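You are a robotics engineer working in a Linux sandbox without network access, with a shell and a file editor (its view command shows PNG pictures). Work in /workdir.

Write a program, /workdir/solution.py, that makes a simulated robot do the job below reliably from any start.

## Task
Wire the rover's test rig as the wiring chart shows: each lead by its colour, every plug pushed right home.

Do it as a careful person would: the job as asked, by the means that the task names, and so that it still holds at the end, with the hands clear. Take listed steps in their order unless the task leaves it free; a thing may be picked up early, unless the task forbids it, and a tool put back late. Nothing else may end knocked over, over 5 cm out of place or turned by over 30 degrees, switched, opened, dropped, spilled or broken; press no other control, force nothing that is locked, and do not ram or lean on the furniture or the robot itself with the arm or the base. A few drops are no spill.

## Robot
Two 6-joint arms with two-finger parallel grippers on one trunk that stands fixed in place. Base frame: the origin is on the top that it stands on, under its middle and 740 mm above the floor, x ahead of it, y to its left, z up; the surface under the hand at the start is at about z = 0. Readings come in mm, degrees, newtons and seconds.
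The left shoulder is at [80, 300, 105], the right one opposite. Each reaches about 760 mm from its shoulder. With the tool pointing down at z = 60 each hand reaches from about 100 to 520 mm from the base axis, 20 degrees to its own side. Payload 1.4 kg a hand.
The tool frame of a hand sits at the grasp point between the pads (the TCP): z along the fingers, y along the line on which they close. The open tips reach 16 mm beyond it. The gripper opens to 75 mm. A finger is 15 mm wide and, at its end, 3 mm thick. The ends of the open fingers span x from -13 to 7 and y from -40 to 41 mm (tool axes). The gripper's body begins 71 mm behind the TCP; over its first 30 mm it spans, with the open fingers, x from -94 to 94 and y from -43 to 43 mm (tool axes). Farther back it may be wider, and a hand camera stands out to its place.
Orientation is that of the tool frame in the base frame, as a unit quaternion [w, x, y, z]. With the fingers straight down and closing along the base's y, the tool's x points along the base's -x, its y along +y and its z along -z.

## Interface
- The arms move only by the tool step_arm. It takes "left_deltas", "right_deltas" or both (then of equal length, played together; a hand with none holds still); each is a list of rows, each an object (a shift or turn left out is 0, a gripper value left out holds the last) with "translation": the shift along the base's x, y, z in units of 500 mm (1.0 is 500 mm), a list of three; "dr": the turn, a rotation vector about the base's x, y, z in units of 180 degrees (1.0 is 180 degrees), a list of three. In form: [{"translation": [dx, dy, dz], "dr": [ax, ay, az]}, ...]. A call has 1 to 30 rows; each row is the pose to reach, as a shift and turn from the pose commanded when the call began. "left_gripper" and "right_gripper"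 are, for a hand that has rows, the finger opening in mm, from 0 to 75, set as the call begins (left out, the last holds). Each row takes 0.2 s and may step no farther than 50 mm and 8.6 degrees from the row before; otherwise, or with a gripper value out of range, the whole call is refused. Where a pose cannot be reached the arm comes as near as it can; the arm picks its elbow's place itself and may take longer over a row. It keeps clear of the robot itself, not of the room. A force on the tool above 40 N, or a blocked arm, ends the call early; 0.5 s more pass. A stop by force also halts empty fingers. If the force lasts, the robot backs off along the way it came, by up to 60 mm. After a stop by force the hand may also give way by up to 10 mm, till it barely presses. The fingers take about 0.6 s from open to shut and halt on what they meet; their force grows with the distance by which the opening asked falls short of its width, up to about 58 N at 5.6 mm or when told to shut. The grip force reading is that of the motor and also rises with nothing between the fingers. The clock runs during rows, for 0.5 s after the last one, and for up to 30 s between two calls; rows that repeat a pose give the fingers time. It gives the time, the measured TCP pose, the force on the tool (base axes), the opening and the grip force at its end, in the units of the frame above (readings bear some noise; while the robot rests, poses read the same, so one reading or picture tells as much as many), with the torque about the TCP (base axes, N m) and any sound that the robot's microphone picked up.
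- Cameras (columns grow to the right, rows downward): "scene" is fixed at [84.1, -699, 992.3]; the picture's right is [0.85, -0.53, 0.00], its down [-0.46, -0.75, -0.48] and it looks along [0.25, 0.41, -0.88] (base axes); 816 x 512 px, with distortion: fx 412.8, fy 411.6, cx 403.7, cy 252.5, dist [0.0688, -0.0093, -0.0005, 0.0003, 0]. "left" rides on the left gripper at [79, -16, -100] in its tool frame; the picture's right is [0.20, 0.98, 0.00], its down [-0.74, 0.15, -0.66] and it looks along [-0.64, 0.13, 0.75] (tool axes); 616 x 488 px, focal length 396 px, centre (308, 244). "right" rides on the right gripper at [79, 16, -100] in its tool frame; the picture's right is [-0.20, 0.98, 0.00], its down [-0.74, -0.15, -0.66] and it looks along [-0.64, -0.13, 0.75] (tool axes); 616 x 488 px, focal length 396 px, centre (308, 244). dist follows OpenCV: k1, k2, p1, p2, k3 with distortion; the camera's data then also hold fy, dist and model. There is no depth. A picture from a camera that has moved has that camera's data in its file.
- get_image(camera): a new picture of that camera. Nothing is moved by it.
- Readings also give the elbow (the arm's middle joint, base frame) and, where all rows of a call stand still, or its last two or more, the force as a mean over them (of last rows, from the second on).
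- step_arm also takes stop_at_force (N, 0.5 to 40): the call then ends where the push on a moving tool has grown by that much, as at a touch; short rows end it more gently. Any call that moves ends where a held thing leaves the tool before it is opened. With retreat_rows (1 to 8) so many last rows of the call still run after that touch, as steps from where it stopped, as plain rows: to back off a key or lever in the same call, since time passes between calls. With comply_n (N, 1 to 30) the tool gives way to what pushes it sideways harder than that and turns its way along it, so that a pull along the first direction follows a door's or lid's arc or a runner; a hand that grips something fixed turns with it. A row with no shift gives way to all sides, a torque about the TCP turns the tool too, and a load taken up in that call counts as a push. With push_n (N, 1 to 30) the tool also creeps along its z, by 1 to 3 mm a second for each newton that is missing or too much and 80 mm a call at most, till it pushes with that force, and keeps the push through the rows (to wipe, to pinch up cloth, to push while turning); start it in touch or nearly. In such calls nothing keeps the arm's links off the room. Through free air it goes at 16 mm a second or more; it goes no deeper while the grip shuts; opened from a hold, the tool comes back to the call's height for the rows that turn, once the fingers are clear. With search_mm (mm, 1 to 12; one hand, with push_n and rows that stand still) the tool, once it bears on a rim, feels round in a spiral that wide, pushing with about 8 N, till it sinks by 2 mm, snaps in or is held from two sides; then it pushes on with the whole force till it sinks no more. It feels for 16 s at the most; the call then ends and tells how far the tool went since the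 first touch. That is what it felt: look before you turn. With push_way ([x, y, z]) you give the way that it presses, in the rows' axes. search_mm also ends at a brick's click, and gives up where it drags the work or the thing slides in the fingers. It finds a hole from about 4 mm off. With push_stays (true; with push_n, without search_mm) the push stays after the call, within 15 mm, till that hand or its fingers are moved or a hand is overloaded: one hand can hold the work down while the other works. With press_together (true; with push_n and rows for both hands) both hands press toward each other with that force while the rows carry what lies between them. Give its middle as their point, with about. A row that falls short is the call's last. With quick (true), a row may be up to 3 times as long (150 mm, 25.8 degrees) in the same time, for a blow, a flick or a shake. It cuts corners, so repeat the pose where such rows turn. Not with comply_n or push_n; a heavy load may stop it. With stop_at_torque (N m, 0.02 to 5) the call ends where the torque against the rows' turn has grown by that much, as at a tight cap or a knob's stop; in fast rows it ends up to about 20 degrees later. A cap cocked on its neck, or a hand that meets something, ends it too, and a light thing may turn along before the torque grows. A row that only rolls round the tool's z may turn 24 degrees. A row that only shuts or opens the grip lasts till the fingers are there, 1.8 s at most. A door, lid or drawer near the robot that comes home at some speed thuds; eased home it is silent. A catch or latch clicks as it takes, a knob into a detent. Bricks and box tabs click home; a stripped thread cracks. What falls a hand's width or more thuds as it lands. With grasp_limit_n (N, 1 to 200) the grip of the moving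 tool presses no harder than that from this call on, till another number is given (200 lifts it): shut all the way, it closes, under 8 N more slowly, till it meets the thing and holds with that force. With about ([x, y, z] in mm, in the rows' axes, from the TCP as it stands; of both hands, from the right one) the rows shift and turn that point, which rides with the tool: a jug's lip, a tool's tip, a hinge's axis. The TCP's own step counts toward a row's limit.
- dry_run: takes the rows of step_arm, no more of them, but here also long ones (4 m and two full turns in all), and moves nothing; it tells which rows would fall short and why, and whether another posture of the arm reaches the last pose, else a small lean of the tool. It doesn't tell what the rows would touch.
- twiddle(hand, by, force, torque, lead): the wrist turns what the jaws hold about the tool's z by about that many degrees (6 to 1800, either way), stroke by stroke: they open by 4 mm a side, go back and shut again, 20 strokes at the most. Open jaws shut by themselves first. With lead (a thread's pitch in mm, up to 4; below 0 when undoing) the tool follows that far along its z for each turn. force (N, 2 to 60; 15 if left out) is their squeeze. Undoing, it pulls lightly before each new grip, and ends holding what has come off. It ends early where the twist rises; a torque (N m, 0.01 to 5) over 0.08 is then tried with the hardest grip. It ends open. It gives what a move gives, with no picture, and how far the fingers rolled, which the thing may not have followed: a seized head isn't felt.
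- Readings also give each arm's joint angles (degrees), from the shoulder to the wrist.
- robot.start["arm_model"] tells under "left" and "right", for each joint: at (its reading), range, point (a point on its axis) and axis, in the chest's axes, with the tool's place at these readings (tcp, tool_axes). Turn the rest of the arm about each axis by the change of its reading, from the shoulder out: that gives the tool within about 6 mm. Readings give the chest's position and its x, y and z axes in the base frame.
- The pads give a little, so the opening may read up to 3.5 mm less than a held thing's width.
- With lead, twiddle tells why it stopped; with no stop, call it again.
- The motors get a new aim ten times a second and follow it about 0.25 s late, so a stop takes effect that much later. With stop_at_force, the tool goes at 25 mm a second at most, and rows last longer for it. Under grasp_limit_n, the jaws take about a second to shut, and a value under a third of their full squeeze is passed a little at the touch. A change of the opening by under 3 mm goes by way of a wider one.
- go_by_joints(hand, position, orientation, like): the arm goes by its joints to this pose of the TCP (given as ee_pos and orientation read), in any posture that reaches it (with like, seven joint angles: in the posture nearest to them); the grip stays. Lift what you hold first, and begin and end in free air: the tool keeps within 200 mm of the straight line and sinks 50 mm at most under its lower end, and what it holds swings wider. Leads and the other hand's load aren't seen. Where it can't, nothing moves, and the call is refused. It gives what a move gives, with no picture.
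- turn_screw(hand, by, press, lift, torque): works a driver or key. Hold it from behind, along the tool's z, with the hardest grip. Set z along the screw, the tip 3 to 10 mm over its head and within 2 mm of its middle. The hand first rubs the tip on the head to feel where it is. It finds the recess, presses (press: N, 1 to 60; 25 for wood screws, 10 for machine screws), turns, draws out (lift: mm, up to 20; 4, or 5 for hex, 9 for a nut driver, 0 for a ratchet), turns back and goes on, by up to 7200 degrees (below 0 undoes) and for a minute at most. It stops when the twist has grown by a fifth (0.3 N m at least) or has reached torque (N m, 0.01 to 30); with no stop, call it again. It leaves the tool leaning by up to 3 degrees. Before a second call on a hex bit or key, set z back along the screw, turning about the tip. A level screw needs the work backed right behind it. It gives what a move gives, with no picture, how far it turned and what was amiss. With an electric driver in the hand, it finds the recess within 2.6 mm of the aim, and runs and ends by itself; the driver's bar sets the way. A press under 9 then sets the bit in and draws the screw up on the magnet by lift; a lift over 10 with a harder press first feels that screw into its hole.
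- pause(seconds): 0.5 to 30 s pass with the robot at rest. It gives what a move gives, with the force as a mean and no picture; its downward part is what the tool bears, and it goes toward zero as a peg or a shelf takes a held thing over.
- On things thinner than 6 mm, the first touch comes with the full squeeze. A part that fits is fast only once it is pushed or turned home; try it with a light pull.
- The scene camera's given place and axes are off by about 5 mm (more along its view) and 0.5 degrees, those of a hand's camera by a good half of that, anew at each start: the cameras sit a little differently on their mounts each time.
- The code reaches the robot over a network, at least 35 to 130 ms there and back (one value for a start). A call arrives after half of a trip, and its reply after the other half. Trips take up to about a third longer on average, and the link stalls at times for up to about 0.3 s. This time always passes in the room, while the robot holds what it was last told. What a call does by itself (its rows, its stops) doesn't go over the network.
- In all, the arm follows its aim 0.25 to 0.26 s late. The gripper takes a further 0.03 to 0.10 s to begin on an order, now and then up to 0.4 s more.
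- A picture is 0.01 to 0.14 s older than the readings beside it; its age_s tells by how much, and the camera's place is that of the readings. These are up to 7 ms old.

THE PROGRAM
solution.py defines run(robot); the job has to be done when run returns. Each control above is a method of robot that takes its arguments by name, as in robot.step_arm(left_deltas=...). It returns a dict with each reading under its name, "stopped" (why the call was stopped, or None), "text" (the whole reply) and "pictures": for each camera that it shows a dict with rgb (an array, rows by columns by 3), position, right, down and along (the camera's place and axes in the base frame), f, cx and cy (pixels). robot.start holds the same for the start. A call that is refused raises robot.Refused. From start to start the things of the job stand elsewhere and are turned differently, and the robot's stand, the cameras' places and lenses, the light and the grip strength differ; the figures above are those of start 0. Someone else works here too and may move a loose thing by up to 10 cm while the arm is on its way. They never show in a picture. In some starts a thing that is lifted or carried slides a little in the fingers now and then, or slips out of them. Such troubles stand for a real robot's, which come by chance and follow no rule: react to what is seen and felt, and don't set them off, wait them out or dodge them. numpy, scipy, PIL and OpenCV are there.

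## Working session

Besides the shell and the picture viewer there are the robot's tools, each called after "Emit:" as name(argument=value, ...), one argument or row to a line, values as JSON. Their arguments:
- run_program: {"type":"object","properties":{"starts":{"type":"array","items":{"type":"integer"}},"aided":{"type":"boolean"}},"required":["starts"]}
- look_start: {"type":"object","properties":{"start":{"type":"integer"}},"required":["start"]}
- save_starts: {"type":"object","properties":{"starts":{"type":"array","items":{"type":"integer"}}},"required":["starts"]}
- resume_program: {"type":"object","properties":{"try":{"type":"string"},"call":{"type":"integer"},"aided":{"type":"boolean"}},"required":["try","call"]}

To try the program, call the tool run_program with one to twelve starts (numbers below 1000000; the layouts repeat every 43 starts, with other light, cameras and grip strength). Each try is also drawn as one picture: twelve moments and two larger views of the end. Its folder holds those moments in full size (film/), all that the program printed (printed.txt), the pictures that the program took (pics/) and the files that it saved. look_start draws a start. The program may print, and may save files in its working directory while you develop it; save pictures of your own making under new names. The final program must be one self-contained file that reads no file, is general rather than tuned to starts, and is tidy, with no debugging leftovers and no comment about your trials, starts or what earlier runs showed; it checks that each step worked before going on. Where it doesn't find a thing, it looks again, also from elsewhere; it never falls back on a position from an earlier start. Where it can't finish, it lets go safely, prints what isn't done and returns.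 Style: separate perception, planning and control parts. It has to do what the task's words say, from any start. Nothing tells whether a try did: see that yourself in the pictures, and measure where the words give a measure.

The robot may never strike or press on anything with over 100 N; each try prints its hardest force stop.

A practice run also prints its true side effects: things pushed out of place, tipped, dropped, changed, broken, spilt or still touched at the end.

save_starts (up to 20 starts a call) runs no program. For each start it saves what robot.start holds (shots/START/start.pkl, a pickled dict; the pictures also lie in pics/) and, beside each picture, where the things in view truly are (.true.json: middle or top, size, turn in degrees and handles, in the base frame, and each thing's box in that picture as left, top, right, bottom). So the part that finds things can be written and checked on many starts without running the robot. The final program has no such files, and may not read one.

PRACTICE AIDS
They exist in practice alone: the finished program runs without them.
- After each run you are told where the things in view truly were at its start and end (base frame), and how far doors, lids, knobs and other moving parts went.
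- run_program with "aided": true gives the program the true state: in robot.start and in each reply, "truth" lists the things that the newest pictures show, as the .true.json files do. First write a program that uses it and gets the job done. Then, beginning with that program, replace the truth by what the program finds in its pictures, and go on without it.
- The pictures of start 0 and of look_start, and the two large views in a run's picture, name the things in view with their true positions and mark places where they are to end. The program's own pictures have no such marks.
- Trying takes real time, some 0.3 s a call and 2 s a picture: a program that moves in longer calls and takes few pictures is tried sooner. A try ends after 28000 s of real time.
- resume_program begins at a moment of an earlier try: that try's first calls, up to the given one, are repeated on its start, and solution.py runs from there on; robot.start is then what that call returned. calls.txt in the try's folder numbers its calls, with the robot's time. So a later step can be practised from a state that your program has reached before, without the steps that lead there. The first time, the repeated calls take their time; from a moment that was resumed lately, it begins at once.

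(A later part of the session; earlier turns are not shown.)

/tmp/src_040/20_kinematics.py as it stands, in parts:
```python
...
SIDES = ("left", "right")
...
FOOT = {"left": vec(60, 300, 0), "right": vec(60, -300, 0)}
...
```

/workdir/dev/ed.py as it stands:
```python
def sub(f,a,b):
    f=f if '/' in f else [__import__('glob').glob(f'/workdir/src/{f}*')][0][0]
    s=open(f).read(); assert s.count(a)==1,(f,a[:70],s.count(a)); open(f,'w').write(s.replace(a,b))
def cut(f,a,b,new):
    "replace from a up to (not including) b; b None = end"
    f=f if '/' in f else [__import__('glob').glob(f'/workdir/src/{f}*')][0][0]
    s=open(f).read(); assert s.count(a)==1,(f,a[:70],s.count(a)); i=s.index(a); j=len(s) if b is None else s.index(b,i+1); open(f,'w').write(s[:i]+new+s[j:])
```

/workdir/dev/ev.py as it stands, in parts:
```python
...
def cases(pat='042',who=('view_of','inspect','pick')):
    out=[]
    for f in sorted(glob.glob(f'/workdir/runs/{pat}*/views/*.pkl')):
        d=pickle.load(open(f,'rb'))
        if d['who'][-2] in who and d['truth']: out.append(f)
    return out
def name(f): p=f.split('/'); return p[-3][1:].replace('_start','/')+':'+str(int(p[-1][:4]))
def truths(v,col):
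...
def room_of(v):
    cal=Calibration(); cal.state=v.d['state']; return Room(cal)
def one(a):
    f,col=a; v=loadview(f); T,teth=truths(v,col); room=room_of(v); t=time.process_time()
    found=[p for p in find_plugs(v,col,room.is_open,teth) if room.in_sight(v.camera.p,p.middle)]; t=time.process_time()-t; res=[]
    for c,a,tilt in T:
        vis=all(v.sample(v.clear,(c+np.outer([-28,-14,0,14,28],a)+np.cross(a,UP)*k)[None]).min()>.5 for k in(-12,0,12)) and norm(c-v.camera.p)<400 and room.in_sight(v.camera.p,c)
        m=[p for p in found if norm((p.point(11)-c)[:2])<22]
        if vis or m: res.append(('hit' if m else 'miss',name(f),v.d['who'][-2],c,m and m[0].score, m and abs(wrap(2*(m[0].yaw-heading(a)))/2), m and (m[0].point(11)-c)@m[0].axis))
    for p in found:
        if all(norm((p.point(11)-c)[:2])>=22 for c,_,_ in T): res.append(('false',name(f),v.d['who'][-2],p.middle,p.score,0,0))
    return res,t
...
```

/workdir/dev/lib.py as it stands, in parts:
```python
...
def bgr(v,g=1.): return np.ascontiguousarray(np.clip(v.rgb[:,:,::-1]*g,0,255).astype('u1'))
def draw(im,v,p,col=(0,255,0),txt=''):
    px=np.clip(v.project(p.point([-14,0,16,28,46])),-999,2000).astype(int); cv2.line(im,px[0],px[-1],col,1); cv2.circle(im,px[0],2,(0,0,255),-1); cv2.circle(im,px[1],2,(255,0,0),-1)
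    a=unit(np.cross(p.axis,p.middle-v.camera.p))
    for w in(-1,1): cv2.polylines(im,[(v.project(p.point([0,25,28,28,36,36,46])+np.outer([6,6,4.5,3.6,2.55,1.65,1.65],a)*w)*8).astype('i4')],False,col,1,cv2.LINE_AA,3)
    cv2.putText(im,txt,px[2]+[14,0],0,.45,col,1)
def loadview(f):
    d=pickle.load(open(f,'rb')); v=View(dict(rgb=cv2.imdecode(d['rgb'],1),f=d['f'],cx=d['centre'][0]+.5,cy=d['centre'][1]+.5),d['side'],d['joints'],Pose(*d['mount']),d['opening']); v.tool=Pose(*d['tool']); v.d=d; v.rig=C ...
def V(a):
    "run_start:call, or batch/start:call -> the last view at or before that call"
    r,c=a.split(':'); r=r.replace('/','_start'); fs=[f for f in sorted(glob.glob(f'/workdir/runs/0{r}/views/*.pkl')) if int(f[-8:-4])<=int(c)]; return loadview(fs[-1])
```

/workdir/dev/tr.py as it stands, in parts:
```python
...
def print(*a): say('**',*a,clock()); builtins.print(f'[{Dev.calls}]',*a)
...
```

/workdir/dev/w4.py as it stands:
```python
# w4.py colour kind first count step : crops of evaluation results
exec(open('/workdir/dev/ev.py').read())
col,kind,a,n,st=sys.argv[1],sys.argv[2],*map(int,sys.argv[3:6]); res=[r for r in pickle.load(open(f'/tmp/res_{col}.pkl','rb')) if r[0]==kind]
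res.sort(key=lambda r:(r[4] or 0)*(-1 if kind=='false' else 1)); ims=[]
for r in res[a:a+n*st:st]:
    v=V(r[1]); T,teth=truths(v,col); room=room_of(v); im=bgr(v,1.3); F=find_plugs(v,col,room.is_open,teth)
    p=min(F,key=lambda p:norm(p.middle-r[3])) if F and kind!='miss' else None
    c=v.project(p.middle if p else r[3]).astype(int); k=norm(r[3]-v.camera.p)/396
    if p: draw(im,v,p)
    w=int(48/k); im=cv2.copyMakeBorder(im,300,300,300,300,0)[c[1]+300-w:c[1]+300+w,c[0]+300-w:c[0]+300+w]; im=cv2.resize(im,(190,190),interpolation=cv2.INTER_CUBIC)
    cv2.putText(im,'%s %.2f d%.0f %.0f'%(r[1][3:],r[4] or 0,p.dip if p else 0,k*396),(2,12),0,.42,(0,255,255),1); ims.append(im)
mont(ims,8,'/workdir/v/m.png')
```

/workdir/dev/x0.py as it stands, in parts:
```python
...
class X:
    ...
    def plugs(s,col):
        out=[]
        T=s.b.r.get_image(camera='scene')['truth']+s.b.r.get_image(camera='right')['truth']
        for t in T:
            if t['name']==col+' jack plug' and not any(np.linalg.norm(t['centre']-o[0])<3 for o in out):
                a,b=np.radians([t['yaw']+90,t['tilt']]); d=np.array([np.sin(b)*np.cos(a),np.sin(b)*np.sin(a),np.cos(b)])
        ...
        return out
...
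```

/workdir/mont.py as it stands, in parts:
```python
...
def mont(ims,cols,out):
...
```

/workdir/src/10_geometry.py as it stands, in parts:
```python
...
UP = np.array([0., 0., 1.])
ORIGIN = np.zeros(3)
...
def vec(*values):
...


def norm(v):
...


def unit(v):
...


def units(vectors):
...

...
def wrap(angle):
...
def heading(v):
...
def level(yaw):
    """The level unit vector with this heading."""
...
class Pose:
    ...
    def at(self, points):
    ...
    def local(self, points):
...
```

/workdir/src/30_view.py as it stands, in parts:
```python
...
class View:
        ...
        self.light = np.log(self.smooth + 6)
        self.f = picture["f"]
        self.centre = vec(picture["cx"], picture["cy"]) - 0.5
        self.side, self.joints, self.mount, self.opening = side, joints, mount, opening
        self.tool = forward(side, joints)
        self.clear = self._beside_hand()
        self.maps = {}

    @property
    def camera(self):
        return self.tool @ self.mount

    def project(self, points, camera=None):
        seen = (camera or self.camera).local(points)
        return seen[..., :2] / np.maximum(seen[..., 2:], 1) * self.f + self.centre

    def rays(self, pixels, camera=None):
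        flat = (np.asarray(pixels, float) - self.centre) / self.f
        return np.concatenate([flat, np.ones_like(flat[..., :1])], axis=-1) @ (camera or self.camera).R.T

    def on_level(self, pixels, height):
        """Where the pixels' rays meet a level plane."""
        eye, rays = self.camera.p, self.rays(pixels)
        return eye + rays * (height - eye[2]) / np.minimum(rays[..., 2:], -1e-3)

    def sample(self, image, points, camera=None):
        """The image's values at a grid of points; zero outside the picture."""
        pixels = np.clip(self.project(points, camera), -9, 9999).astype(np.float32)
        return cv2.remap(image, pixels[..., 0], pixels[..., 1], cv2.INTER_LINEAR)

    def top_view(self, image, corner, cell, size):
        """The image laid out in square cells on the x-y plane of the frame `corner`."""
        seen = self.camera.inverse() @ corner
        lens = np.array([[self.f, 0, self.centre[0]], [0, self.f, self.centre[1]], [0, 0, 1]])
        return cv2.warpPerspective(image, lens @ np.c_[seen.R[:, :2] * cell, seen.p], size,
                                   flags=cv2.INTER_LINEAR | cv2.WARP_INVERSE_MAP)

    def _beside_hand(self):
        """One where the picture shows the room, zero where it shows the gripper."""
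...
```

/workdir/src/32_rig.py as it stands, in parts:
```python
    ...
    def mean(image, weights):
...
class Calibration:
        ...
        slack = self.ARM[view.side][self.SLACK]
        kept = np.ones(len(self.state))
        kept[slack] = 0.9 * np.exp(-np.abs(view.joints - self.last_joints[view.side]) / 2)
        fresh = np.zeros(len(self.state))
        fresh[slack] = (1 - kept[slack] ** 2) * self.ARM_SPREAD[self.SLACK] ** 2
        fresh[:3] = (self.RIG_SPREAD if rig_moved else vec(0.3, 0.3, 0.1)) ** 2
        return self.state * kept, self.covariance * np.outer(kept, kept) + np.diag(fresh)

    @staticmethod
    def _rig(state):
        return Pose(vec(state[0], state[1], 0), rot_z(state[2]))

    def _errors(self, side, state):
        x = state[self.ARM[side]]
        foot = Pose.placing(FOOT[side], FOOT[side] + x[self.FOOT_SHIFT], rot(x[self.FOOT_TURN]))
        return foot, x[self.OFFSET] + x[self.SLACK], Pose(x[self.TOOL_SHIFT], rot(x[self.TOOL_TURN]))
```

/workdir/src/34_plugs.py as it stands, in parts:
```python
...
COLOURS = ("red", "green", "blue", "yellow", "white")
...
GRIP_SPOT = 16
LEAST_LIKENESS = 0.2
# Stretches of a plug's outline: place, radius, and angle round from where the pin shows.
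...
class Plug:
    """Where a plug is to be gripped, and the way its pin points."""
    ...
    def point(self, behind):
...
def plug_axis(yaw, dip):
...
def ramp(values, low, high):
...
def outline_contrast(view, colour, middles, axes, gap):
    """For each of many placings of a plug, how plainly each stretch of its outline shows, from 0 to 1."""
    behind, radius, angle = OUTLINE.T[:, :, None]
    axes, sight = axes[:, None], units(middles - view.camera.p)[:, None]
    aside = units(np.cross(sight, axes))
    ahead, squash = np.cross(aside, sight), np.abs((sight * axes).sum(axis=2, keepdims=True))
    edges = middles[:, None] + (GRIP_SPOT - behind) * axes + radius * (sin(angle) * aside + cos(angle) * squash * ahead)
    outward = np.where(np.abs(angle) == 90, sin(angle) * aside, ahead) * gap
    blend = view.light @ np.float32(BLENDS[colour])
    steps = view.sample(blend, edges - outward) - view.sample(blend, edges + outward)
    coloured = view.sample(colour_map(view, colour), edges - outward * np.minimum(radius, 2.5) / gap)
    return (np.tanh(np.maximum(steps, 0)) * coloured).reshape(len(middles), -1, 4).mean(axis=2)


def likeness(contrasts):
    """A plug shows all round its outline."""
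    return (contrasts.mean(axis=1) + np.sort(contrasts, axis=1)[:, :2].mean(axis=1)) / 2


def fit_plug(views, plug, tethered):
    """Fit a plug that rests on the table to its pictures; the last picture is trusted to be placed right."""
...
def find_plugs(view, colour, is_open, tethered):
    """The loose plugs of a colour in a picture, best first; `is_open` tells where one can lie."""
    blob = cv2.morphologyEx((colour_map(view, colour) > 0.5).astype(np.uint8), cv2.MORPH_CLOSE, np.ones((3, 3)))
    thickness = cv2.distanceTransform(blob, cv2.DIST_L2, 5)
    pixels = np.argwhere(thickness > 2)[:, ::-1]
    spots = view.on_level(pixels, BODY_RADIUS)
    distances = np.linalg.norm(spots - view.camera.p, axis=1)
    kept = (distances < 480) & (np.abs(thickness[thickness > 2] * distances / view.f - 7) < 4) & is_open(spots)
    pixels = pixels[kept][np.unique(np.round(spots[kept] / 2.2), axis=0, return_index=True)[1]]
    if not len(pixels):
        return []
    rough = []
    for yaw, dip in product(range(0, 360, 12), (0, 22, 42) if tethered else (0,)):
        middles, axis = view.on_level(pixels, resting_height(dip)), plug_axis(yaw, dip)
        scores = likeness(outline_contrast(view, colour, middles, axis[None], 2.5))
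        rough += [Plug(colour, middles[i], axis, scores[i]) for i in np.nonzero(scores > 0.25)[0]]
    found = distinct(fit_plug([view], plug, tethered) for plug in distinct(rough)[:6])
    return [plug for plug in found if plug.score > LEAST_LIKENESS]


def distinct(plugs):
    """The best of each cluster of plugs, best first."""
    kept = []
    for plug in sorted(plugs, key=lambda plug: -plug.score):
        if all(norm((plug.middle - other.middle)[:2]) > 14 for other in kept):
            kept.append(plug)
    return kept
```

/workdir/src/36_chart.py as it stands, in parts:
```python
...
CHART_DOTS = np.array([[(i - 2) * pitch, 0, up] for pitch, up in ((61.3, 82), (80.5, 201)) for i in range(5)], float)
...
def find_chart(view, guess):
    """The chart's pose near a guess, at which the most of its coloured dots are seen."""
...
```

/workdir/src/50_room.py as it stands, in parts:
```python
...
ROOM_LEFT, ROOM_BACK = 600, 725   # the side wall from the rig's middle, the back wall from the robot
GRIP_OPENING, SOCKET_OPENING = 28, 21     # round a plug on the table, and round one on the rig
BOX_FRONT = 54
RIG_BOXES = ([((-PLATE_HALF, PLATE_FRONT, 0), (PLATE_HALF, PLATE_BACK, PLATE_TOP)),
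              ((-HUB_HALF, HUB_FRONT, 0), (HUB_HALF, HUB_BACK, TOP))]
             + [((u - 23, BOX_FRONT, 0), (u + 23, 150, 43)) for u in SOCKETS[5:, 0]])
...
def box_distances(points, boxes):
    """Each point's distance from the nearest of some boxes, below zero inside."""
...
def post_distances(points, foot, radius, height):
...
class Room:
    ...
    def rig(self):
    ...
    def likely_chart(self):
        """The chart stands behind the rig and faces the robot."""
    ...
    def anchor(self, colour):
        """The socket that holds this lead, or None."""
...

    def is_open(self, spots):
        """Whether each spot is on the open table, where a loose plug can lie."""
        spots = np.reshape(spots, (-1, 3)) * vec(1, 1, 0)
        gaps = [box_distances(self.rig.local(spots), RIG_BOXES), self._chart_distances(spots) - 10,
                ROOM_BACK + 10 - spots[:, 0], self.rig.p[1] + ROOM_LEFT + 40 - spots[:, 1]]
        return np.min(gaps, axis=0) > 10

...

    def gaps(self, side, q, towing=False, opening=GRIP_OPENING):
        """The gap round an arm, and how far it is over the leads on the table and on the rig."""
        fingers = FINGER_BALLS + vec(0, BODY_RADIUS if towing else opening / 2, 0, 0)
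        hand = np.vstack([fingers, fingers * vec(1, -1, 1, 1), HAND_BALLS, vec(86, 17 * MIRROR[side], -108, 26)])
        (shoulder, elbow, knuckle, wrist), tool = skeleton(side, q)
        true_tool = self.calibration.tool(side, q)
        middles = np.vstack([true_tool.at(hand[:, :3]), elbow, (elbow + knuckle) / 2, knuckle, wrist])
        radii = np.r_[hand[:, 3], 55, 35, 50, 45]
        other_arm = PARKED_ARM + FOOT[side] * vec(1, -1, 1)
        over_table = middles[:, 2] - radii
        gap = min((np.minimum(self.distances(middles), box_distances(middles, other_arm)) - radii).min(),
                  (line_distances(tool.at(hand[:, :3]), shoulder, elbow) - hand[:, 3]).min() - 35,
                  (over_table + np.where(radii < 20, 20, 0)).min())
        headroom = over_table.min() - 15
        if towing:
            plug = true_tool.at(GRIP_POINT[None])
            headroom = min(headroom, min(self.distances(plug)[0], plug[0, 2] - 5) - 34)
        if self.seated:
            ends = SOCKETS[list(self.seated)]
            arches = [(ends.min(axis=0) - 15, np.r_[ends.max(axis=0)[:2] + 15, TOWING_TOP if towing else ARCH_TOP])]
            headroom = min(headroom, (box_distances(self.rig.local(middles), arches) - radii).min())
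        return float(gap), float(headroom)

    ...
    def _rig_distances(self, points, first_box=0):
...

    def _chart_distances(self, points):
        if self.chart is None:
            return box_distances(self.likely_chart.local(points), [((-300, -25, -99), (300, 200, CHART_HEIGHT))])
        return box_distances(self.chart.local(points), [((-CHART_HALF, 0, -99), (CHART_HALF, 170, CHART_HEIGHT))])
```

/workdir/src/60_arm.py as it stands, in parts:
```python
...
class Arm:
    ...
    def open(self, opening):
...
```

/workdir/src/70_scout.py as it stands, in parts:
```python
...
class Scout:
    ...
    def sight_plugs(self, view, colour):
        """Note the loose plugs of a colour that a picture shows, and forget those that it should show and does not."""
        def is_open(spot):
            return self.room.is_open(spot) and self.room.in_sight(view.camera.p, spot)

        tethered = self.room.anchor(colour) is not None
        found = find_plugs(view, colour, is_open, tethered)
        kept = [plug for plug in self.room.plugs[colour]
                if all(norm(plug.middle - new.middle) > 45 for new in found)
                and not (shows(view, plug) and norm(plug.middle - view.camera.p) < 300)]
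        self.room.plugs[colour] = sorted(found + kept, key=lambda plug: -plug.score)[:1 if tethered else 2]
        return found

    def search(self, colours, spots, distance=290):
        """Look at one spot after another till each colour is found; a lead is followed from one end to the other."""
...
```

```bash
cd /workdir; python3 - <<'E'
exec(open('dev/ed.py').read())
cut('50','    def is_open','    def gaps','''    @property
    def side_wall(self):
        """How far left there is surely room: the wall stands clear of the rig, and of every lead."""
        return max([self.rig.p[1] + ROOM_LEFT] + [end.middle[1] + 65 for ends in self.plugs.values() for end in ends])

    def is_open(self, spots):
        """Whether each spot is on the open table, where a loose plug can lie."""
        spots = np.reshape(spots, (-1, 3)) * vec(1, 1, 0)
        gaps = [box_distances(self.rig.local(spots), RIG_BOXES), self._chart_distances(spots) - 10,
                self._post_distances(spots), spots[:, 0] - TABLE_FRONT, ROOM_BACK - spots[:, 0],
                self.rig.p[1] + ROOM_LEFT + 60 - spots[:, 1]]
        return np.min(gaps, axis=0) > 10

    def in_sight(self, eye, spot):
        points = np.linspace(eye, spot + 5 * UP, 50)
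        return np.min([self._chart_distances(points), self._rig_distances(points, 1), self._post_distances(points)]) > 0

    def distances(self, points):
        """How far points are from the rig with its seated plugs, the chart, the walls and the robot's posts."""
        return np.min([self._rig_distances(points), self._chart_distances(points) - 12, self._post_distances(points),
                       self.side_wall - points[:, 1], ROOM_BACK - points[:, 0]], axis=0)

''')
sub('50','''    def _chart_distances''','''    @staticmethod
    def _post_distances(points):
        return np.min([post_distances(points, *post) for post in POSTS], axis=0)

    def _chart_distances''')
sub('50','''GRIP_OPENING, SOCKET''','''TABLE_FRONT = -30
POSTS = [(ORIGIN, 62, 80), (ORIGIN, 30, 900)] + [(FOOT[side], 66, 125) for side in SIDES]
GRIP_OPENING, SOCKET''')
sub('34','''    return (np.tanh(np.maximum(steps, 0)) * coloured).reshape(len(middles), -1, 4).mean(axis=2)''',
'''    telling = view.sample(view.clear, edges + outward) * ramp(squash[..., 0], 0.92, 0.8)
    return (np.tanh(np.maximum(steps, 0)) * coloured * telling).reshape(len(middles), -1, 4).mean(axis=2)''')
sub('34','LEAST_LIKENESS = 0.2','LEAST_LIKENESS = 0.4')
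sub('34','np.nonzero(scores > 0.25)','np.nonzero(scores > 0.35)')
cut('70','''        def is_open(spot):''','''        kept =''','''        tethered = self.room.anchor(colour) is not None
        found = [plug for plug in find_plugs(view, colour, self.room.is_open, tethered)
                 if self.room.in_sight(view.camera.p, plug.middle)]
''')
s=open('dev/ev.py').read()
s=s.replace("m=[p for p in found if norm((p.point(11)-c)[:2])<22]","m=[p for p in found if norm((p.point(11)-c)[:2])<tol(c)]").replace(">=22 for c,",">=tol(c) for c,").replace("; res=[]","; res=[]; tol=lambda c:8+norm(c-v.camera.p)/12")
open('dev/ev.py','w').write(s)
E
export OMP_NUM_THREADS=1; time python3 dev/ev.py 042 white yellow green red blue
```

```text
white [(('inspect', 'false'), 31), (('inspect', 'hit'), 38), (('pick', 'false'), 33), (('pick', 'hit'), 28), (('view_of', 'false'), 55), (('view_of', 'hit'), 69), (('view_of', 'miss'), 2)] time 0.62
 score pct [0.46 0.74 0.94] yaw err [ 1.07  8.64 27.45] along [-12.45  -8.09   0.9   17.02  19.93]
 false scores [0.98 0.92 0.7  0.68 0.67 0.65 0.65 0.64 0.64 0.64 0.63 0.61 0.61 0.61 0.6  0.6  0.6  0.59 0.59 0.57 0.57 0.56 0.56 0.56] 
 low hits [0.43 0.44 0.44 0.47 0.53 0.54 0.63 0.63 0.64 0.64 0.65 0.66 0.69 0.73 0.75 0.75]
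 miss 42/10:179v 42/7:49v
 false 42/7:49(0.98) 42/1:168(0.92) 42/5:86(0.70) 42/11:268(0.68) 42/5:105(0.67) 42/5:64(0.65) 42/1:307(0.65) 42/5:105(0.64) 42/5:64(0.64) 42/1:263(0.64) 42/6:740(0.63) 42/3:409(0.61) 42/5:101(0.61) 42/5:82(0.61) 42/5:37(0.60) 42/10:136(0.60) 42/10:136(0.60) 42/7:49(0.59) 42/1:190(0.59) 42/2:317(0.57) 42/1
yellow [(('inspect', 'hit'), 37), (('pick', 'false'), 4), (('pick', 'hit'), 23), (('pick', 'miss'), 2), (('view_of', 'false'), 1), (('view_of', 'hit'), 77)] time 0.19
 score pct [0.52 0.61 0.83] yaw err [ 1.22  5.29 20.77] along [-19.52 -13.34  -1.86  17.12  20.8 ]
 false scores [0.96 0.88 0.64 0.48 0.44] 
 low hits [0.43 0.43 0.49 0.53 0.53 0.53 0.54 0.57 0.58 0.58 0.59 0.6  0.61 0.61 0.61 0.63]
 miss 42/10:216p 42/10:483p
 false 42/1:309(0.96) 42/7:49(0.88) 42/10:483(0.64) 42/10:216(0.48) 42/1:309(0.44)
green [(('inspect', 'false'), 3), (('inspect', 'hit'), 36), (('inspect', 'miss'), 3), (('pick', 'false'), 4), (('pick', 'hit'), 35), (('pick', 'miss'), 5), (('view_of', 'false'), 2), (('view_of', 'hit'), 69), (('view_of', 'miss'), 4)] time 0.23
 score pct [0.55 0.66 0.85] yaw err [ 1.7   9.03 69.11] along [-18.22 -12.68   2.79  14.    19.29]
 false scores [0.86 0.82 0.72 0.68 0.65 0.64 0.63 0.58 0.56] 
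 low hits [0.47 0.48 0.54 0.55 0.55 0.55 0.56 0.58 0.59 0.6  0.64 0.64 0.64 0.65 0.66 0.67]
 miss 42/0:117v 42/5:51p 42/5:64i 42/5:66p 42/5:86i 42/5:105i 42/5:107p 42/5:154p 42/7:35v 42/7:57p 42/7:120v 42/7:382v
 false 42/5:64(0.86) 42/5:105(0.82) 42/11:121(0.72) 42/5:51(0.68) 42/7:57(0.65) 42/5:86(0.64) 42/5:154(0.63) 42/5:107(0.58) 42/11:121(0.56)
red [(('inspect', 'false'), 5), (('inspect', 'hit'), 19), (('inspect', 'miss'), 1), (('pick', 'hit'), 16), (('pick', 'miss'), 3), (('view_of', 'hit'), 70), (('view_of', 'miss'), 1)] time 0.19
 score pct [0.46 0.68 0.92] yaw err [0.91 2.57 7.77] along [-18.36 -11.54   1.32  14.4   23.44]
 false scores [0.89 0.89 0.86 0.77 0.68] 
 low hits [0.41 0.44 0.45 0.53 0.55 0.62 0.62 0.64 0.66 0.67 0.67 0.68 0.7  0.72 0.72 0.74]
 miss 42/1:33v 42/3:45p 42/4:63p 42/5:64i 42/5:107p
 false 42/5:105(0.89) 42/5:64(0.89) 42/5:86(0.86) 42/5:64(0.77) 42/5:105(0.68)
blue [(('inspect', 'hit'), 23), (('pick', 'false'), 2), (('pick', 'hit'), 11), (('view_of', 'hit'), 51)] time 0.19
 score pct [0.45 0.58 0.83] yaw err [ 1.26  3.88 14.4 ] along [-17.63 -11.63   1.71  21.39  31.98]
 false scores [0.76 0.7 ] 
 low hits [0.43 0.43 0.46 0.47 0.48 0.53 0.54 0.55 0.58 0.59 0.62 0.63 0.63 0.65 0.65 0.65]
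 miss 
 false 42/10:483(0.76) 42/10:216(0.70)
real	5m17.407s
user	9m15.549s
sys	1m0.863s
```

```bash
cd /workdir; python3 dev/w4.py white false 2 16 1; cp v/m.png v/a.png; python3 dev/w4.py white hit 0 16 1; cp v/m.png v/b.png;  python3 dev/w4.py green miss 0 16 1; python3 -c "
import cv2,numpy as np
cv2.imwrite('v/m.png',np.vstack([cv2.imread('v/%s.png'%k) for k in 'abm']))"
```

```text
(no output)
```

View /workdir/v/m.png

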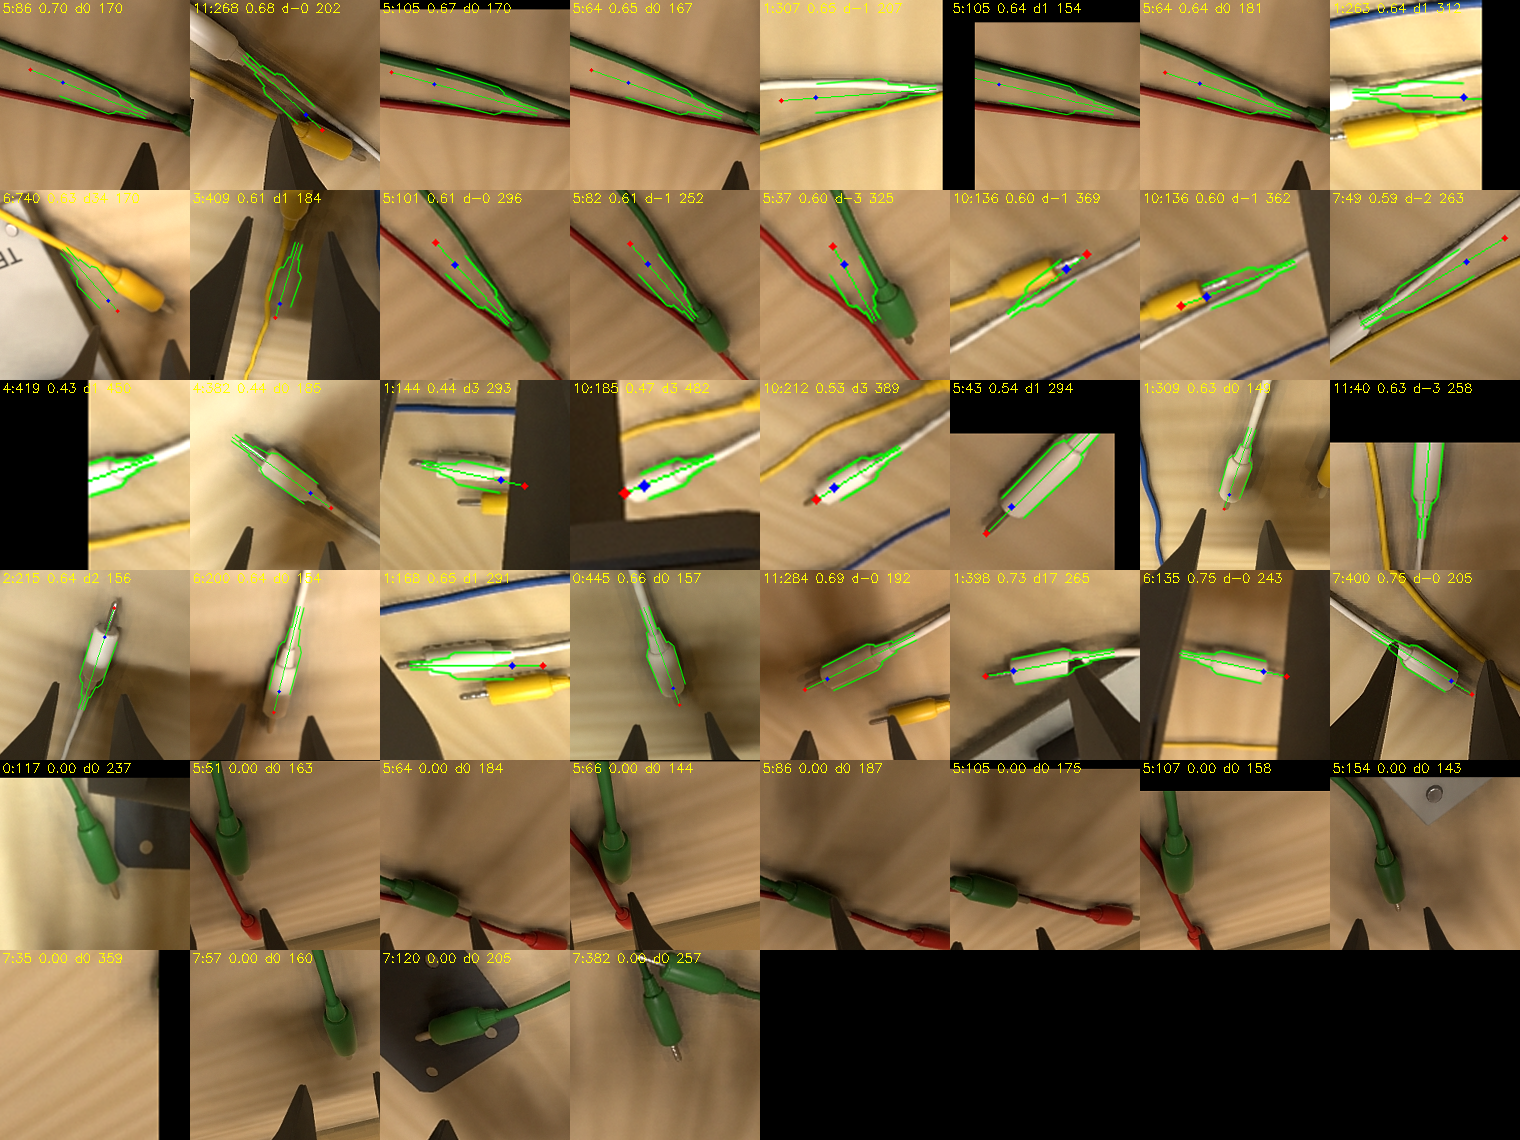

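```bash
cd /workdir; python3 - <<'E'
exec(open('dev/ed.py').read())
sub('34','''    return (contrasts.mean(axis=1) + np.sort(contrasts, axis=1)[:, :2].mean(axis=1)) / 2''','''    return np.sqrt(contrasts.mean(axis=1) * np.sort(contrasts, axis=1)[:, :2].mean(axis=1)) * (
        0.6 + 0.4 * ramp(contrasts[:, -1], 0, 0.5))''')
sub('34','''distinct(fit_plug([view], plug, tethered) for plug in distinct(rough)[:6])''','''distinct((fit_plug([view], plug, tethered) for plug in distinct(rough, 90)[:8]), 180)''')
cut('34','def distinct',None,'''def distinct(plugs, turn):
    """The best of each cluster of plugs that lie together and within a turn of each other, best first."""
    kept = []
    for plug in sorted(plugs, key=lambda plug: -plug.score):
        if all(norm((plug.middle - other.middle)[:2]) > 14 or abs(wrap(plug.yaw - other.yaw)) > turn for other in kept):
            kept.append(plug)
    return kept


''')
E
cat > dev/e20.py <<'E'
exec(open('/workdir/dev/ev.py').read())
def one(f):
    v=loadview(f); room=room_of(v); out=[]
    for col in COLOURS:
        T,teth=truths(v,col)
        for c,a,tilt in T:
            if norm(c-v.camera.p)<215 and norm(v.project(c)-[308,130])<130:
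                F=find_plugs(v,col,lambda s:np.linalg.norm(s-c,axis=1)<50,teth)
                if F: p=F[0]; out.append((name(f),v.d['who'][-2],v.side,col,norm(c-FOOT[v.side]),p.point(11)-c,p.dip,90-tilt,p.score,level(heading(c-FOOT[v.side])),teth))
    return out
with mp.Pool(2) as P: R=[r for x in P.map(one,cases('042',('pick','inspect'))) for r in x]
pickle.dump(R,open('/tmp/e20.pkl','wb'))
for r in sorted([r for r in R if r[1]=='pick'],key=lambda r:r[4])[::2]: print(r[0],r[2][0],r[3][0],'r %.0f err rad %.0f tan %.0f z %.0f dip %.0f/%.0f s %.2f'%(r[4],r[5]@r[9],r[5]@np.cross(UP,r[9]),r[5][2],r[6],r[7],r[8]),'T'*r[10])
E
OMP_NUM_THREADS=1 python3 dev/e20.py
```

```text
42/4:280 r g r 148 err rad 3 tan 4 z -5 dip -0/0 s 0.80 T
42/4:238 r g r 159 err rad 3 tan 4 z -5 dip -0/0 s 0.81 T
42/7:386 r g r 174 err rad -9 tan 8 z -5 dip -0/-5 s 0.92 
42/7:285 r g r 177 err rad -10 tan 1 z -4 dip -1/0 s 0.86 T
42/11:171 r g r 179 err rad -1 tan 5 z -5 dip 18/18 s 0.41 T
42/0:191 r g r 189 err rad -1 tan -6 z -3 dip -3/0 s 0.79 T
42/3:409 l y r 193 err rad -2 tan 9 z -1 dip 1/0 s 0.87 
42/6:742 l y r 218 err rad -6 tan 13 z -10 dip 15/10 s 0.81 T
42/4:1033 l b r 221 err rad -3 tan 9 z 2 dip 1/0 s 0.83 
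42/5:154 r g r 230 err rad -16 tan -20 z -3 dip -0/0 s 0.50 
42/2:113 r g r 245 err rad 2 tan 1 z -5 dip 12/18 s 0.78 T
42/10:391 r w r 251 err rad 2 tan -9 z -3 dip 14/18 s 0.96 T
42/1:49 r g r 274 err rad 10 tan -3 z -5 dip -0/0 s 0.89 
42/3:126 r g r 297 err rad 9 tan -5 z -3 dip 14/18 s 0.62 T
42/10:464 l y r 314 err rad 2 tan 3 z -1 dip 1/0 s 0.91 
42/4:520 r w r 329 err rad 5 tan 8 z -1 dip 13/18 s 0.98 T
42/3:301 r w r 349 err rad 7 tan -5 z -3 dip 11/18 s 0.92 T
42/6:359 l y r 358 err rad -2 tan 19 z -1 dip -1/0 s 0.84 
42/1:144 l g r 364 err rad 16 tan -5 z -2 dip -4/0 s 0.85 T
42/4:725 r y r 367 err rad 9 tan 5 z -4 dip 16/18 s 0.68 T
42/0:534 r w r 382 err rad -3 tan -5 z 2 dip 1/0 s 0.98 T
42/1:190 l g r 385 err rad 18 tan -4 z -1 dip -3/0 s 0.84 T
42/4:955 r r r 391 err rad 7 tan 4 z -4 dip 14/18 s 0.80 T
42/1:263 l g r 396 err rad 16 tan -4 z -1 dip -2/0 s 0.85 T
42/1:168 l g r 397 err rad 18 tan -3 z -1 dip -2/0 s 0.85 T
42/1:288 l g r 407 err rad 17 tan -3 z 0 dip -2/0 s 0.85 T
42/2:45 r g r 410 err rad -2 tan -14 z -0 dip -1/0 s 0.58 
42/2:233 r w r 419 err rad 0 tan -2 z 2 dip -0/0 s 1.00 
42/10:556 r y r 428 err rad 4 tan -9 z -1 dip -2/0 s 0.97 T
42/2:381 l y r 440 err rad -8 tan -3 z -4 dip 0/0 s 0.97 
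42/10:216 r g r 456 err rad 3 tan -11 z -2 dip 7/0 s 0.59 T
42/4:403 l w r 469 err rad -5 tan 13 z -1 dip 0/0 s 0.99 
42/6:65 l g r 481 err rad -6 tan 8 z -4 dip 1/0 s 0.47 
42/6:859 l r r 483 err rad -5 tan 1 z -1 dip -0/0 s 0.75 
42/6:296 l w r 493 err rad -3 tan 3 z -1 dip 10/18 s 0.97 T
42/0:51 r g r 509 err rad 2 tan -7 z -7 dip 1/0 s 0.46 
42/10:65 r g r 525 err rad 1 tan -9 z 2 dip -1/0 s 0.46 
42/1:65 l g r 532 err rad 9 tan 5 z 0 dip -1/0 s 0.76 
42/7:57 r g r 581 err rad -3 tan 27 z -7 dip -4/0 s 0.52 
42/5:107 r g r 608 err rad -1 tan -28 z 2 dip -5/0 s 0.42 
```

```bash
cd /workdir; python3 - <<'E'
exec(open('dev/ed.py').read())
sub('34','''    telling = view.sample(view.clear, edges + outward) * ramp(squash[..., 0], 0.92, 0.8)
    return (np.tanh(np.maximum(steps, 0)) * coloured * telling).reshape(len(middles), -1, 4).mean(axis=2)''','''    shown = np.tanh(np.maximum(steps, 0)) * coloured * view.sample(view.clear, edges + outward)
    return shown.reshape(len(middles), -1, 4).mean(axis=2)''')
sub('34','''        scores = likeness(outline_contrast(view, colour, middles, axis[None], 2.5))
''','''        sideways = np.abs(units(middles - view.camera.p) @ axis) < 0.86
        scores = likeness(outline_contrast(view, colour, middles, axis[None], 2.5)) * sideways
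''')
E
cat > dev/e21.py <<'E'
exec(open('/workdir/dev/ev.py').read())
import re
def one(a):
    run,n,old,s,col,z=a; fs=sorted(glob.glob(f'runs/{run}/views/*.pkl')); fs=[f for f in fs if int(f[-8:-4])<=n][-2:]; v1,v2=map(loadview,fs)
    T,teth=truths(v2,col); F=find_plugs(v1,col,lambda p:np.linalg.norm(p-old,axis=1)<60,teth)
    if not F: return run,n,'none'
    p=fit_plug([v1,v2],F[0],teth); q=fit_plug([v2],p,teth); c,_,tilt=min(T,key=lambda t:norm(t[0]-old))
    return run[9:],n,col[0],'s %s'%s,'pred %.1f'%(16+(p.middle-old)@p.axis),'lat %.1f'%((p.middle-old)@level(p.yaw+90)),'z old %.0f new %.1f true %.0f'%(old[2],p.middle[2],c[2]),'dip %.0f/%.0f'%(p.dip,90-tilt),'sc %.2f %.2f'%(F[0].score,p.score),'solo',(q.middle-p.middle).round(0)
A=[]
for run in sorted(glob.glob('runs/042*')):
    L=open(run+'/log.txt').read().splitlines()
    for i,l in enumerate(L):
        m=re.match(r'\[(\d+)\]\s+< pick \[(\w+)\[([^\]]*)\]',l)
        if m:
            s=[re.search(r'sits \w+ slant \S+ s (\S+)',x) for x in L[i+1:i+4]]; s=[x.group(1) for x in s if x]
            if s: A.append((run[5:],int(m.group(1)),vec(*map(float,m.group(3).split())),s[0],m.group(2),0))
        m=re.match(r'\[(\d+)\]\s+grip \S+ \S+ at \[([^\]]*)\]',l)
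        if m: A.append((run[5:],int(m.group(1)),vec(*map(float,m.group(2).split())),'MISS',re.search(r'on the (\w+)',L[i+1]).group(1),0))
with mp.Pool(2) as P:
    for r in P.map(one,A): print(*r)
E
OMP_NUM_THREADS=1 python3 dev/e21.py
```

```text
0 60 g s 15.3 pred 18.6 lat -0.1 z old 5 new 1.7 true 6 dip 1/0 sc 0.91 0.45 solo [ 2. -1. -2.]
0 452 w s 15.2 pred 16.1 lat 2.1 z old 2 new 7.1 true 6 dip -0/0 sc 0.99 0.54 solo [-10.  -0.   8.]
0 523 w s MISS pred 14.5 lat -4.2 z old 17 new 5.8 true 6 dip -0/0 sc 0.97 0.98 solo [-0.  1.  2.]
0 541 w s 11.6 pred 16.9 lat -0.3 z old 8 new 7.1 true 6 dip -1/0 sc 0.97 0.98 solo [-0.  1.  1.]
1 73 g s 21.3 pred 17.3 lat 0.4 z old 8 new 7.7 true 6 dip 0/0 sc 0.89 0.75 solo [ 2. -1. -2.]
1 316 w s 14.4 pred 15.0 lat 0.9 z old 8 new 9.9 true 6 dip -1/0 sc 0.99 0.61 solo [ 6. -2. -4.]
10 74 g s 15.7 pred 17.4 lat -0.2 z old 7 new 4.1 true 6 dip 1/0 sc 0.78 0.41 solo [-1.  2.  4.]
10 223 g s 20.8 pred 16.6 lat 0.2 z old 8 new 7.7 true 6 dip -1/0 sc 0.92 0.58 solo [-2. -2. -0.]
10 310 w s 13.8 pred 15.4 lat -0.2 z old 7 new 8.6 true 6 dip -0/0 sc 0.99 0.78 solo [ 0. -0. -0.]
10 398 w s 15.5 pred 16.7 lat 0.4 z old 12 new 11.5 true 9 dip 18/18 sc 0.98 0.96 solo [-0. -1. -1.]
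10 492 y s 16.0 pred 16.4 lat -0.1 z old 7 new 9.3 true 6 dip -2/0 sc 0.99 0.56 solo [ 6. -1. -4.]
11 57 g s 11.1 pred 18.4 lat -0.2 z old 5 new 5.2 true 6 dip 1/0 sc 0.86 0.35 solo [ 3. -1. -3.]
042_start11 177 none
2 54 g s 15.0 pred 18.0 lat 0.1 z old 7 new 7.1 true 6 dip -0/0 sc 0.94 0.57 solo [-2. -0. -2.]
2 119 g s 12.9 pred 18.8 lat -0.5 z old 10 new 8.1 true 9 dip 16/18 sc 0.89 0.78 solo [ 0.  1. -3.]
2 242 w s 15.4 pred 17.1 lat 0.0 z old 8 new 7.0 true 6 dip -0/0 sc 1.00 1.00 solo [ 1. -0.  1.]
2 388 y s MISS pred 13.9 lat -2.0 z old 10 new 1.6 true 6 dip 1/0 sc 0.87 0.97 solo [-0. -0.  0.]
3 53 g s 14.8 pred 18.2 lat 0.4 z old 7 new 6.3 true 6 dip -0/0 sc 0.95 0.68 solo [-1. -1. -1.]
3 132 g s 13.3 pred 17.5 lat -0.8 z old 10 new 7.9 true 9 dip 23/18 sc 0.94 0.44 solo [-1. -2.  3.]
3 237 w s 13.3 pred 15.7 lat 0.5 z old 4 new 8.6 true 6 dip -0/0 sc 0.99 0.96 solo [ 1. -1.  1.]
3 308 w s 13.5 pred 12.4 lat -1.6 z old 14 new 12.8 true 9 dip 17/18 sc 0.81 0.92 solo [ 1.  3. -6.]
4 71 g s 13.7 pred 18.5 lat -0.4 z old 5 new 4.7 true 6 dip 2/0 sc 0.87 0.36 solo [ 4. -1. -3.]
4 290 g s 13.2 pred 18.2 lat -0.4 z old 5 new 2.7 true 6 dip -1/0 sc 0.90 0.79 solo [-1. -2. -2.]
4 432 w s 14.2 pred 17.1 lat -0.3 z old 9 new 8.7 true 6 dip -1/0 sc 0.98 0.99 solo [ 1. -0.  1.]
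4 527 w s 16.1 pred 17.1 lat -0.0 z old 13 new 11.7 true 9 dip 16/18 sc 0.95 0.98 solo [ 0. -1. -1.]
4 619 y s 14.5 pred 16.0 lat -0.6 z old 7 new 7.9 true 6 dip -0/0 sc 0.89 0.65 solo [  6.  -1. -10.]
4 732 y s 15.5 pred 15.1 lat -0.3 z old 12 new 13.7 true 9 dip 19/18 sc 0.92 0.66 solo [-1. -3.  2.]
4 865 r s 15.8 pred 17.0 lat -0.1 z old 8 new 7.5 true 6 dip -0/0 sc 0.87 0.80 solo [ 1. -1. -1.]
4 964 r s 18.5 pred 17.8 lat 0.4 z old 13 new 11.8 true 9 dip 18/18 sc 0.95 0.79 solo [-1.  3. -5.]
4 1061 b s 14.8 pred 16.0 lat -0.6 z old 6 new 5.6 true 6 dip 2/0 sc 0.97 0.49 solo [-1.  0. -1.]
4 1161 b s 15.2 pred 18.8 lat 0.2 z old 12 new 10.0 true 9 dip 17/18 sc 0.93 0.76 solo [ 0. -4. -5.]
5 75 g s MISS pred 4.5 lat 11.2 z old 21 new 11.7 true 6 dip -2/0 sc 0.86 0.23 solo [-4.  1. -3.]
5 114 g s 4.8 pred 7.2 lat 0.3 z old 10 new 13.3 true 6 dip -1/0 sc 0.82 0.53 solo [ 2. -1. -3.]
5 163 g s 30.6 pred 17.7 lat 0.2 z old 4 new 3.9 true 6 dip -0/0 sc 0.93 0.48 solo [-1. -2. -1.]
6 74 g s 13.2 pred 17.7 lat 0.7 z old 3 new 4.7 true 6 dip 1/0 sc 0.89 0.44 solo [ 2.  2. -3.]
6 140 g s 17.9 pred 18.9 lat 0.2 z old 11 new 7.4 true 9 dip 17/18 sc 0.85 0.79 solo [-0.  2. -3.]
6 223 w s 14.6 pred 16.4 lat -0.6 z old 10 new 9.5 true 6 dip -0/0 sc 0.98 0.99 solo [-0.  2. -2.]
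6 303 w s 13.6 pred 14.2 lat -0.1 z old 12 new 13.4 true 9 dip 17/18 sc 0.90 0.97 solo [ 1. -1. -1.]
042_start6 368 none
6 752 y s 8.8 pred 20.2 lat 1.4 z old 6 new 1.9 true 8 dip 13/10 sc 0.92 0.62 solo [-5. -6. 10.]
6 868 r s 17.4 pred 18.6 lat -1.1 z old 7 new 4.5 true 6 dip 0/0 sc 0.96 0.75 solo [-0. -0.  0.]
6 950 r s 14.0 pred 19.5 lat 0.1 z old 12 new 9.0 true 9 dip 18/18 sc 0.94 0.93 solo [-0.  0. -1.]
7 61 g s 16.8 pred 19.7 lat 0.2 z old 6 new 3.4 true 6 dip 1/0 sc 0.86 0.53 solo [ 2. -1. -1.]
```

```bash
cd /workdir; python3 - <<'E'
exec(open('/workdir/dev/ev.py').read())
ims=[]
for a,col in (('42/11:170','green'),('42/6:358','yellow'),('42/0:117','green')):
    v=V(a); im=bgr(v); room=room_of(v); F=find_plugs(v,col,room.is_open,col=='green'); print(a,v.d['call'],v.d['who'][-2],[(p.middle,round(p.score,2),room.in_sight(v.camera.p,p.middle)) for p in F])
    for p in F: draw(im,v,p)
    ims.append(cv2.resize(im,None,fx=.62,fy=.62,interpolation=cv2.INTER_AREA))
ims.append(ims[0]*0)
for run in (8,9):
    fs=[f for f in sorted(glob.glob(f'runs/042_start{run}/views/*.pkl')) if loadview(f).d['who'][-2]=='read_chart']; print(run,len(fs))
    for f in fs[::max(1,len(fs)//4)][:4]:
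        v=loadview(f); room=room_of(v); ch=find_chart(v,room.likely_chart); im=bgr(v)
        for p in v.project(ch.at(CHART_DOTS)): cv2.circle(im,p.astype(int),12,(255,0,255),2)
        print(f[-8:],room.likely_chart.p,ch.p,round(heading(ch.R[:,0])),[(t['centre'],t['yaw']) for t in v.d['truth'] if 'chart' in t['name']])
        ims.append(cv2.resize(im,None,fx=.62,fy=.62,interpolation=cv2.INTER_AREA))
mont(ims,4,'v/m.png')
E
```

```text
42/11:170 169 inspect []
42/6:358 357 inspect []
42/0:117 117 view_of [(array([ 100.51, -210.99,    5.96]), 0.88, np.False_)]
8 6
0024.pkl [481.25 138.56   0.  ] [467.25 161.56   0.  ] -76 [([591.0, 189.0, 133.0], -86.0)]
0026.pkl [481.25 138.56   0.  ] [481.25 163.56   1.  ] -77 [([591.0, 189.0, 133.0], -86.0)]
0028.pkl [481.25 138.56   0.  ] [474.25 164.56   9.  ] -79 [([591.0, 189.0, 133.0], -86.0)]
0030.pkl [481.25 138.56   0.  ] [475.25 161.56   2.  ] -76 [([591.0, 189.0, 133.0], -86.0)]
9 9
0039.pkl [ 530.34 -258.68    0.  ] [ 519.34 -213.68   -8.  ] -84 [([604.0, -183.0, 133.0], -89.0)]
0043.pkl [ 530.34 -258.68    0.  ] [ 498.34 -307.68    6.  ] -89 [([604.0, -183.0, 133.0], -89.0)]
0047.pkl [ 530.34 -258.68    0.  ] [ 535.34 -207.68   -5.  ] -86 [([604.0, -183.0, 133.0], -89.0)]
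0051.pkl [ 530.34 -258.68    0.  ] [ 534.34 -197.68  -12.  ] -85 [([604.0, -183.0, 133.0], -89.0)]
```

View /workdir/v/m.png

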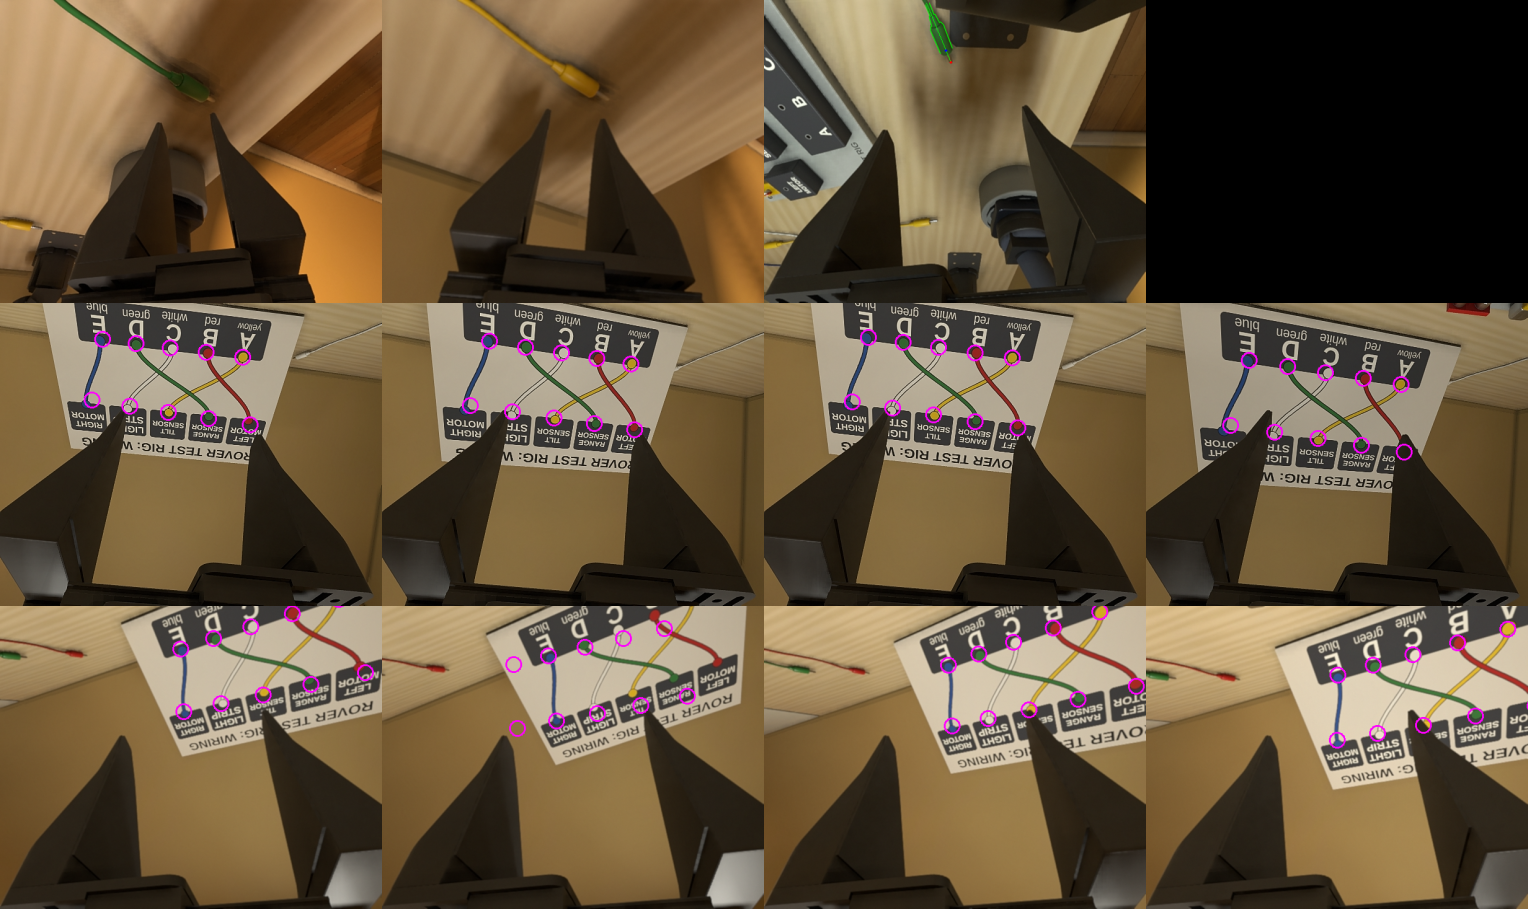

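```bash
cd /workdir; python3 - <<'E'
exec(open('/workdir/dev/ev.py').read())
for a,col,p in (('42/11:170','green',Plug('green',vec(27,-126,9),plug_axis(166,18))),('42/6:358','yellow',Plug('yellow',vec(96,657,9),plug_axis(179,0)))):
    v=V(a); q=fit_plug([v],p,col=='green'); print(q,q.yaw,q.dip,outline_contrast(v,col,q.middle[None],q.axis[None],1),outline_contrast(v,col,q.middle[None],q.axis[None],2.5),unit(q.middle-v.camera.p)@q.axis,room_of(v).is_open(q.middle),norm(q.middle-v.camera.p))
E
```

```text
Plug(colour='green', middle=array([  25.56, -125.55,   11.03]), axis=array([-0.93,  0.24, -0.29]), score=0.4800889194011688) 165.62909220386584 17.053843278740686 [[0.9  0.96 0.58 0.96 0.3 ]] [[0.95 0.97 0.63 0.95 0.39]] 0.6567001409532898 [ True] 180.39378198107502
Plug(colour='yellow', middle=array([ 94.83, 657.26,  11.57]), axis=array([-1.  , -0.01,  0.01]), score=0.8915339708328247) -179.53767247906373 -0.5864754701013905 [[0.99 1.   0.99 0.73 0.97]] [[1.   0.99 1.   0.74 1.  ]] 0.29323462059100175 [ True] 177.02902971520425
```

```bash
cd /workdir; python3 - <<'E'
exec(open('/workdir/dev/ev.py').read())
_f=fit_plug
def fit_plug(v,p,t):
    q=_f(v,p,t); print('  ',p.middle,round(p.yaw),round(p.dip),round(p.score,2),'->',q.middle,round(q.yaw),round(q.dip),round(q.score,2),outline_contrast(v[0],p.colour,q.middle[None],q.axis[None],1)); return q
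for a,col in (('42/11:170','green'),('42/6:358','yellow')):
    v=V(a); print(a); find_plugs(v,col,room_of(v).is_open,col=='green')
E
```

```text
42/11:170
   [  25.57 -125.52   12.33] 156 22 0.52 -> [  30.87 -128.62   15.39] 155 34 0.4 [[0.91 0.96 0.79 0.95 0.11]]
42/6:358
```

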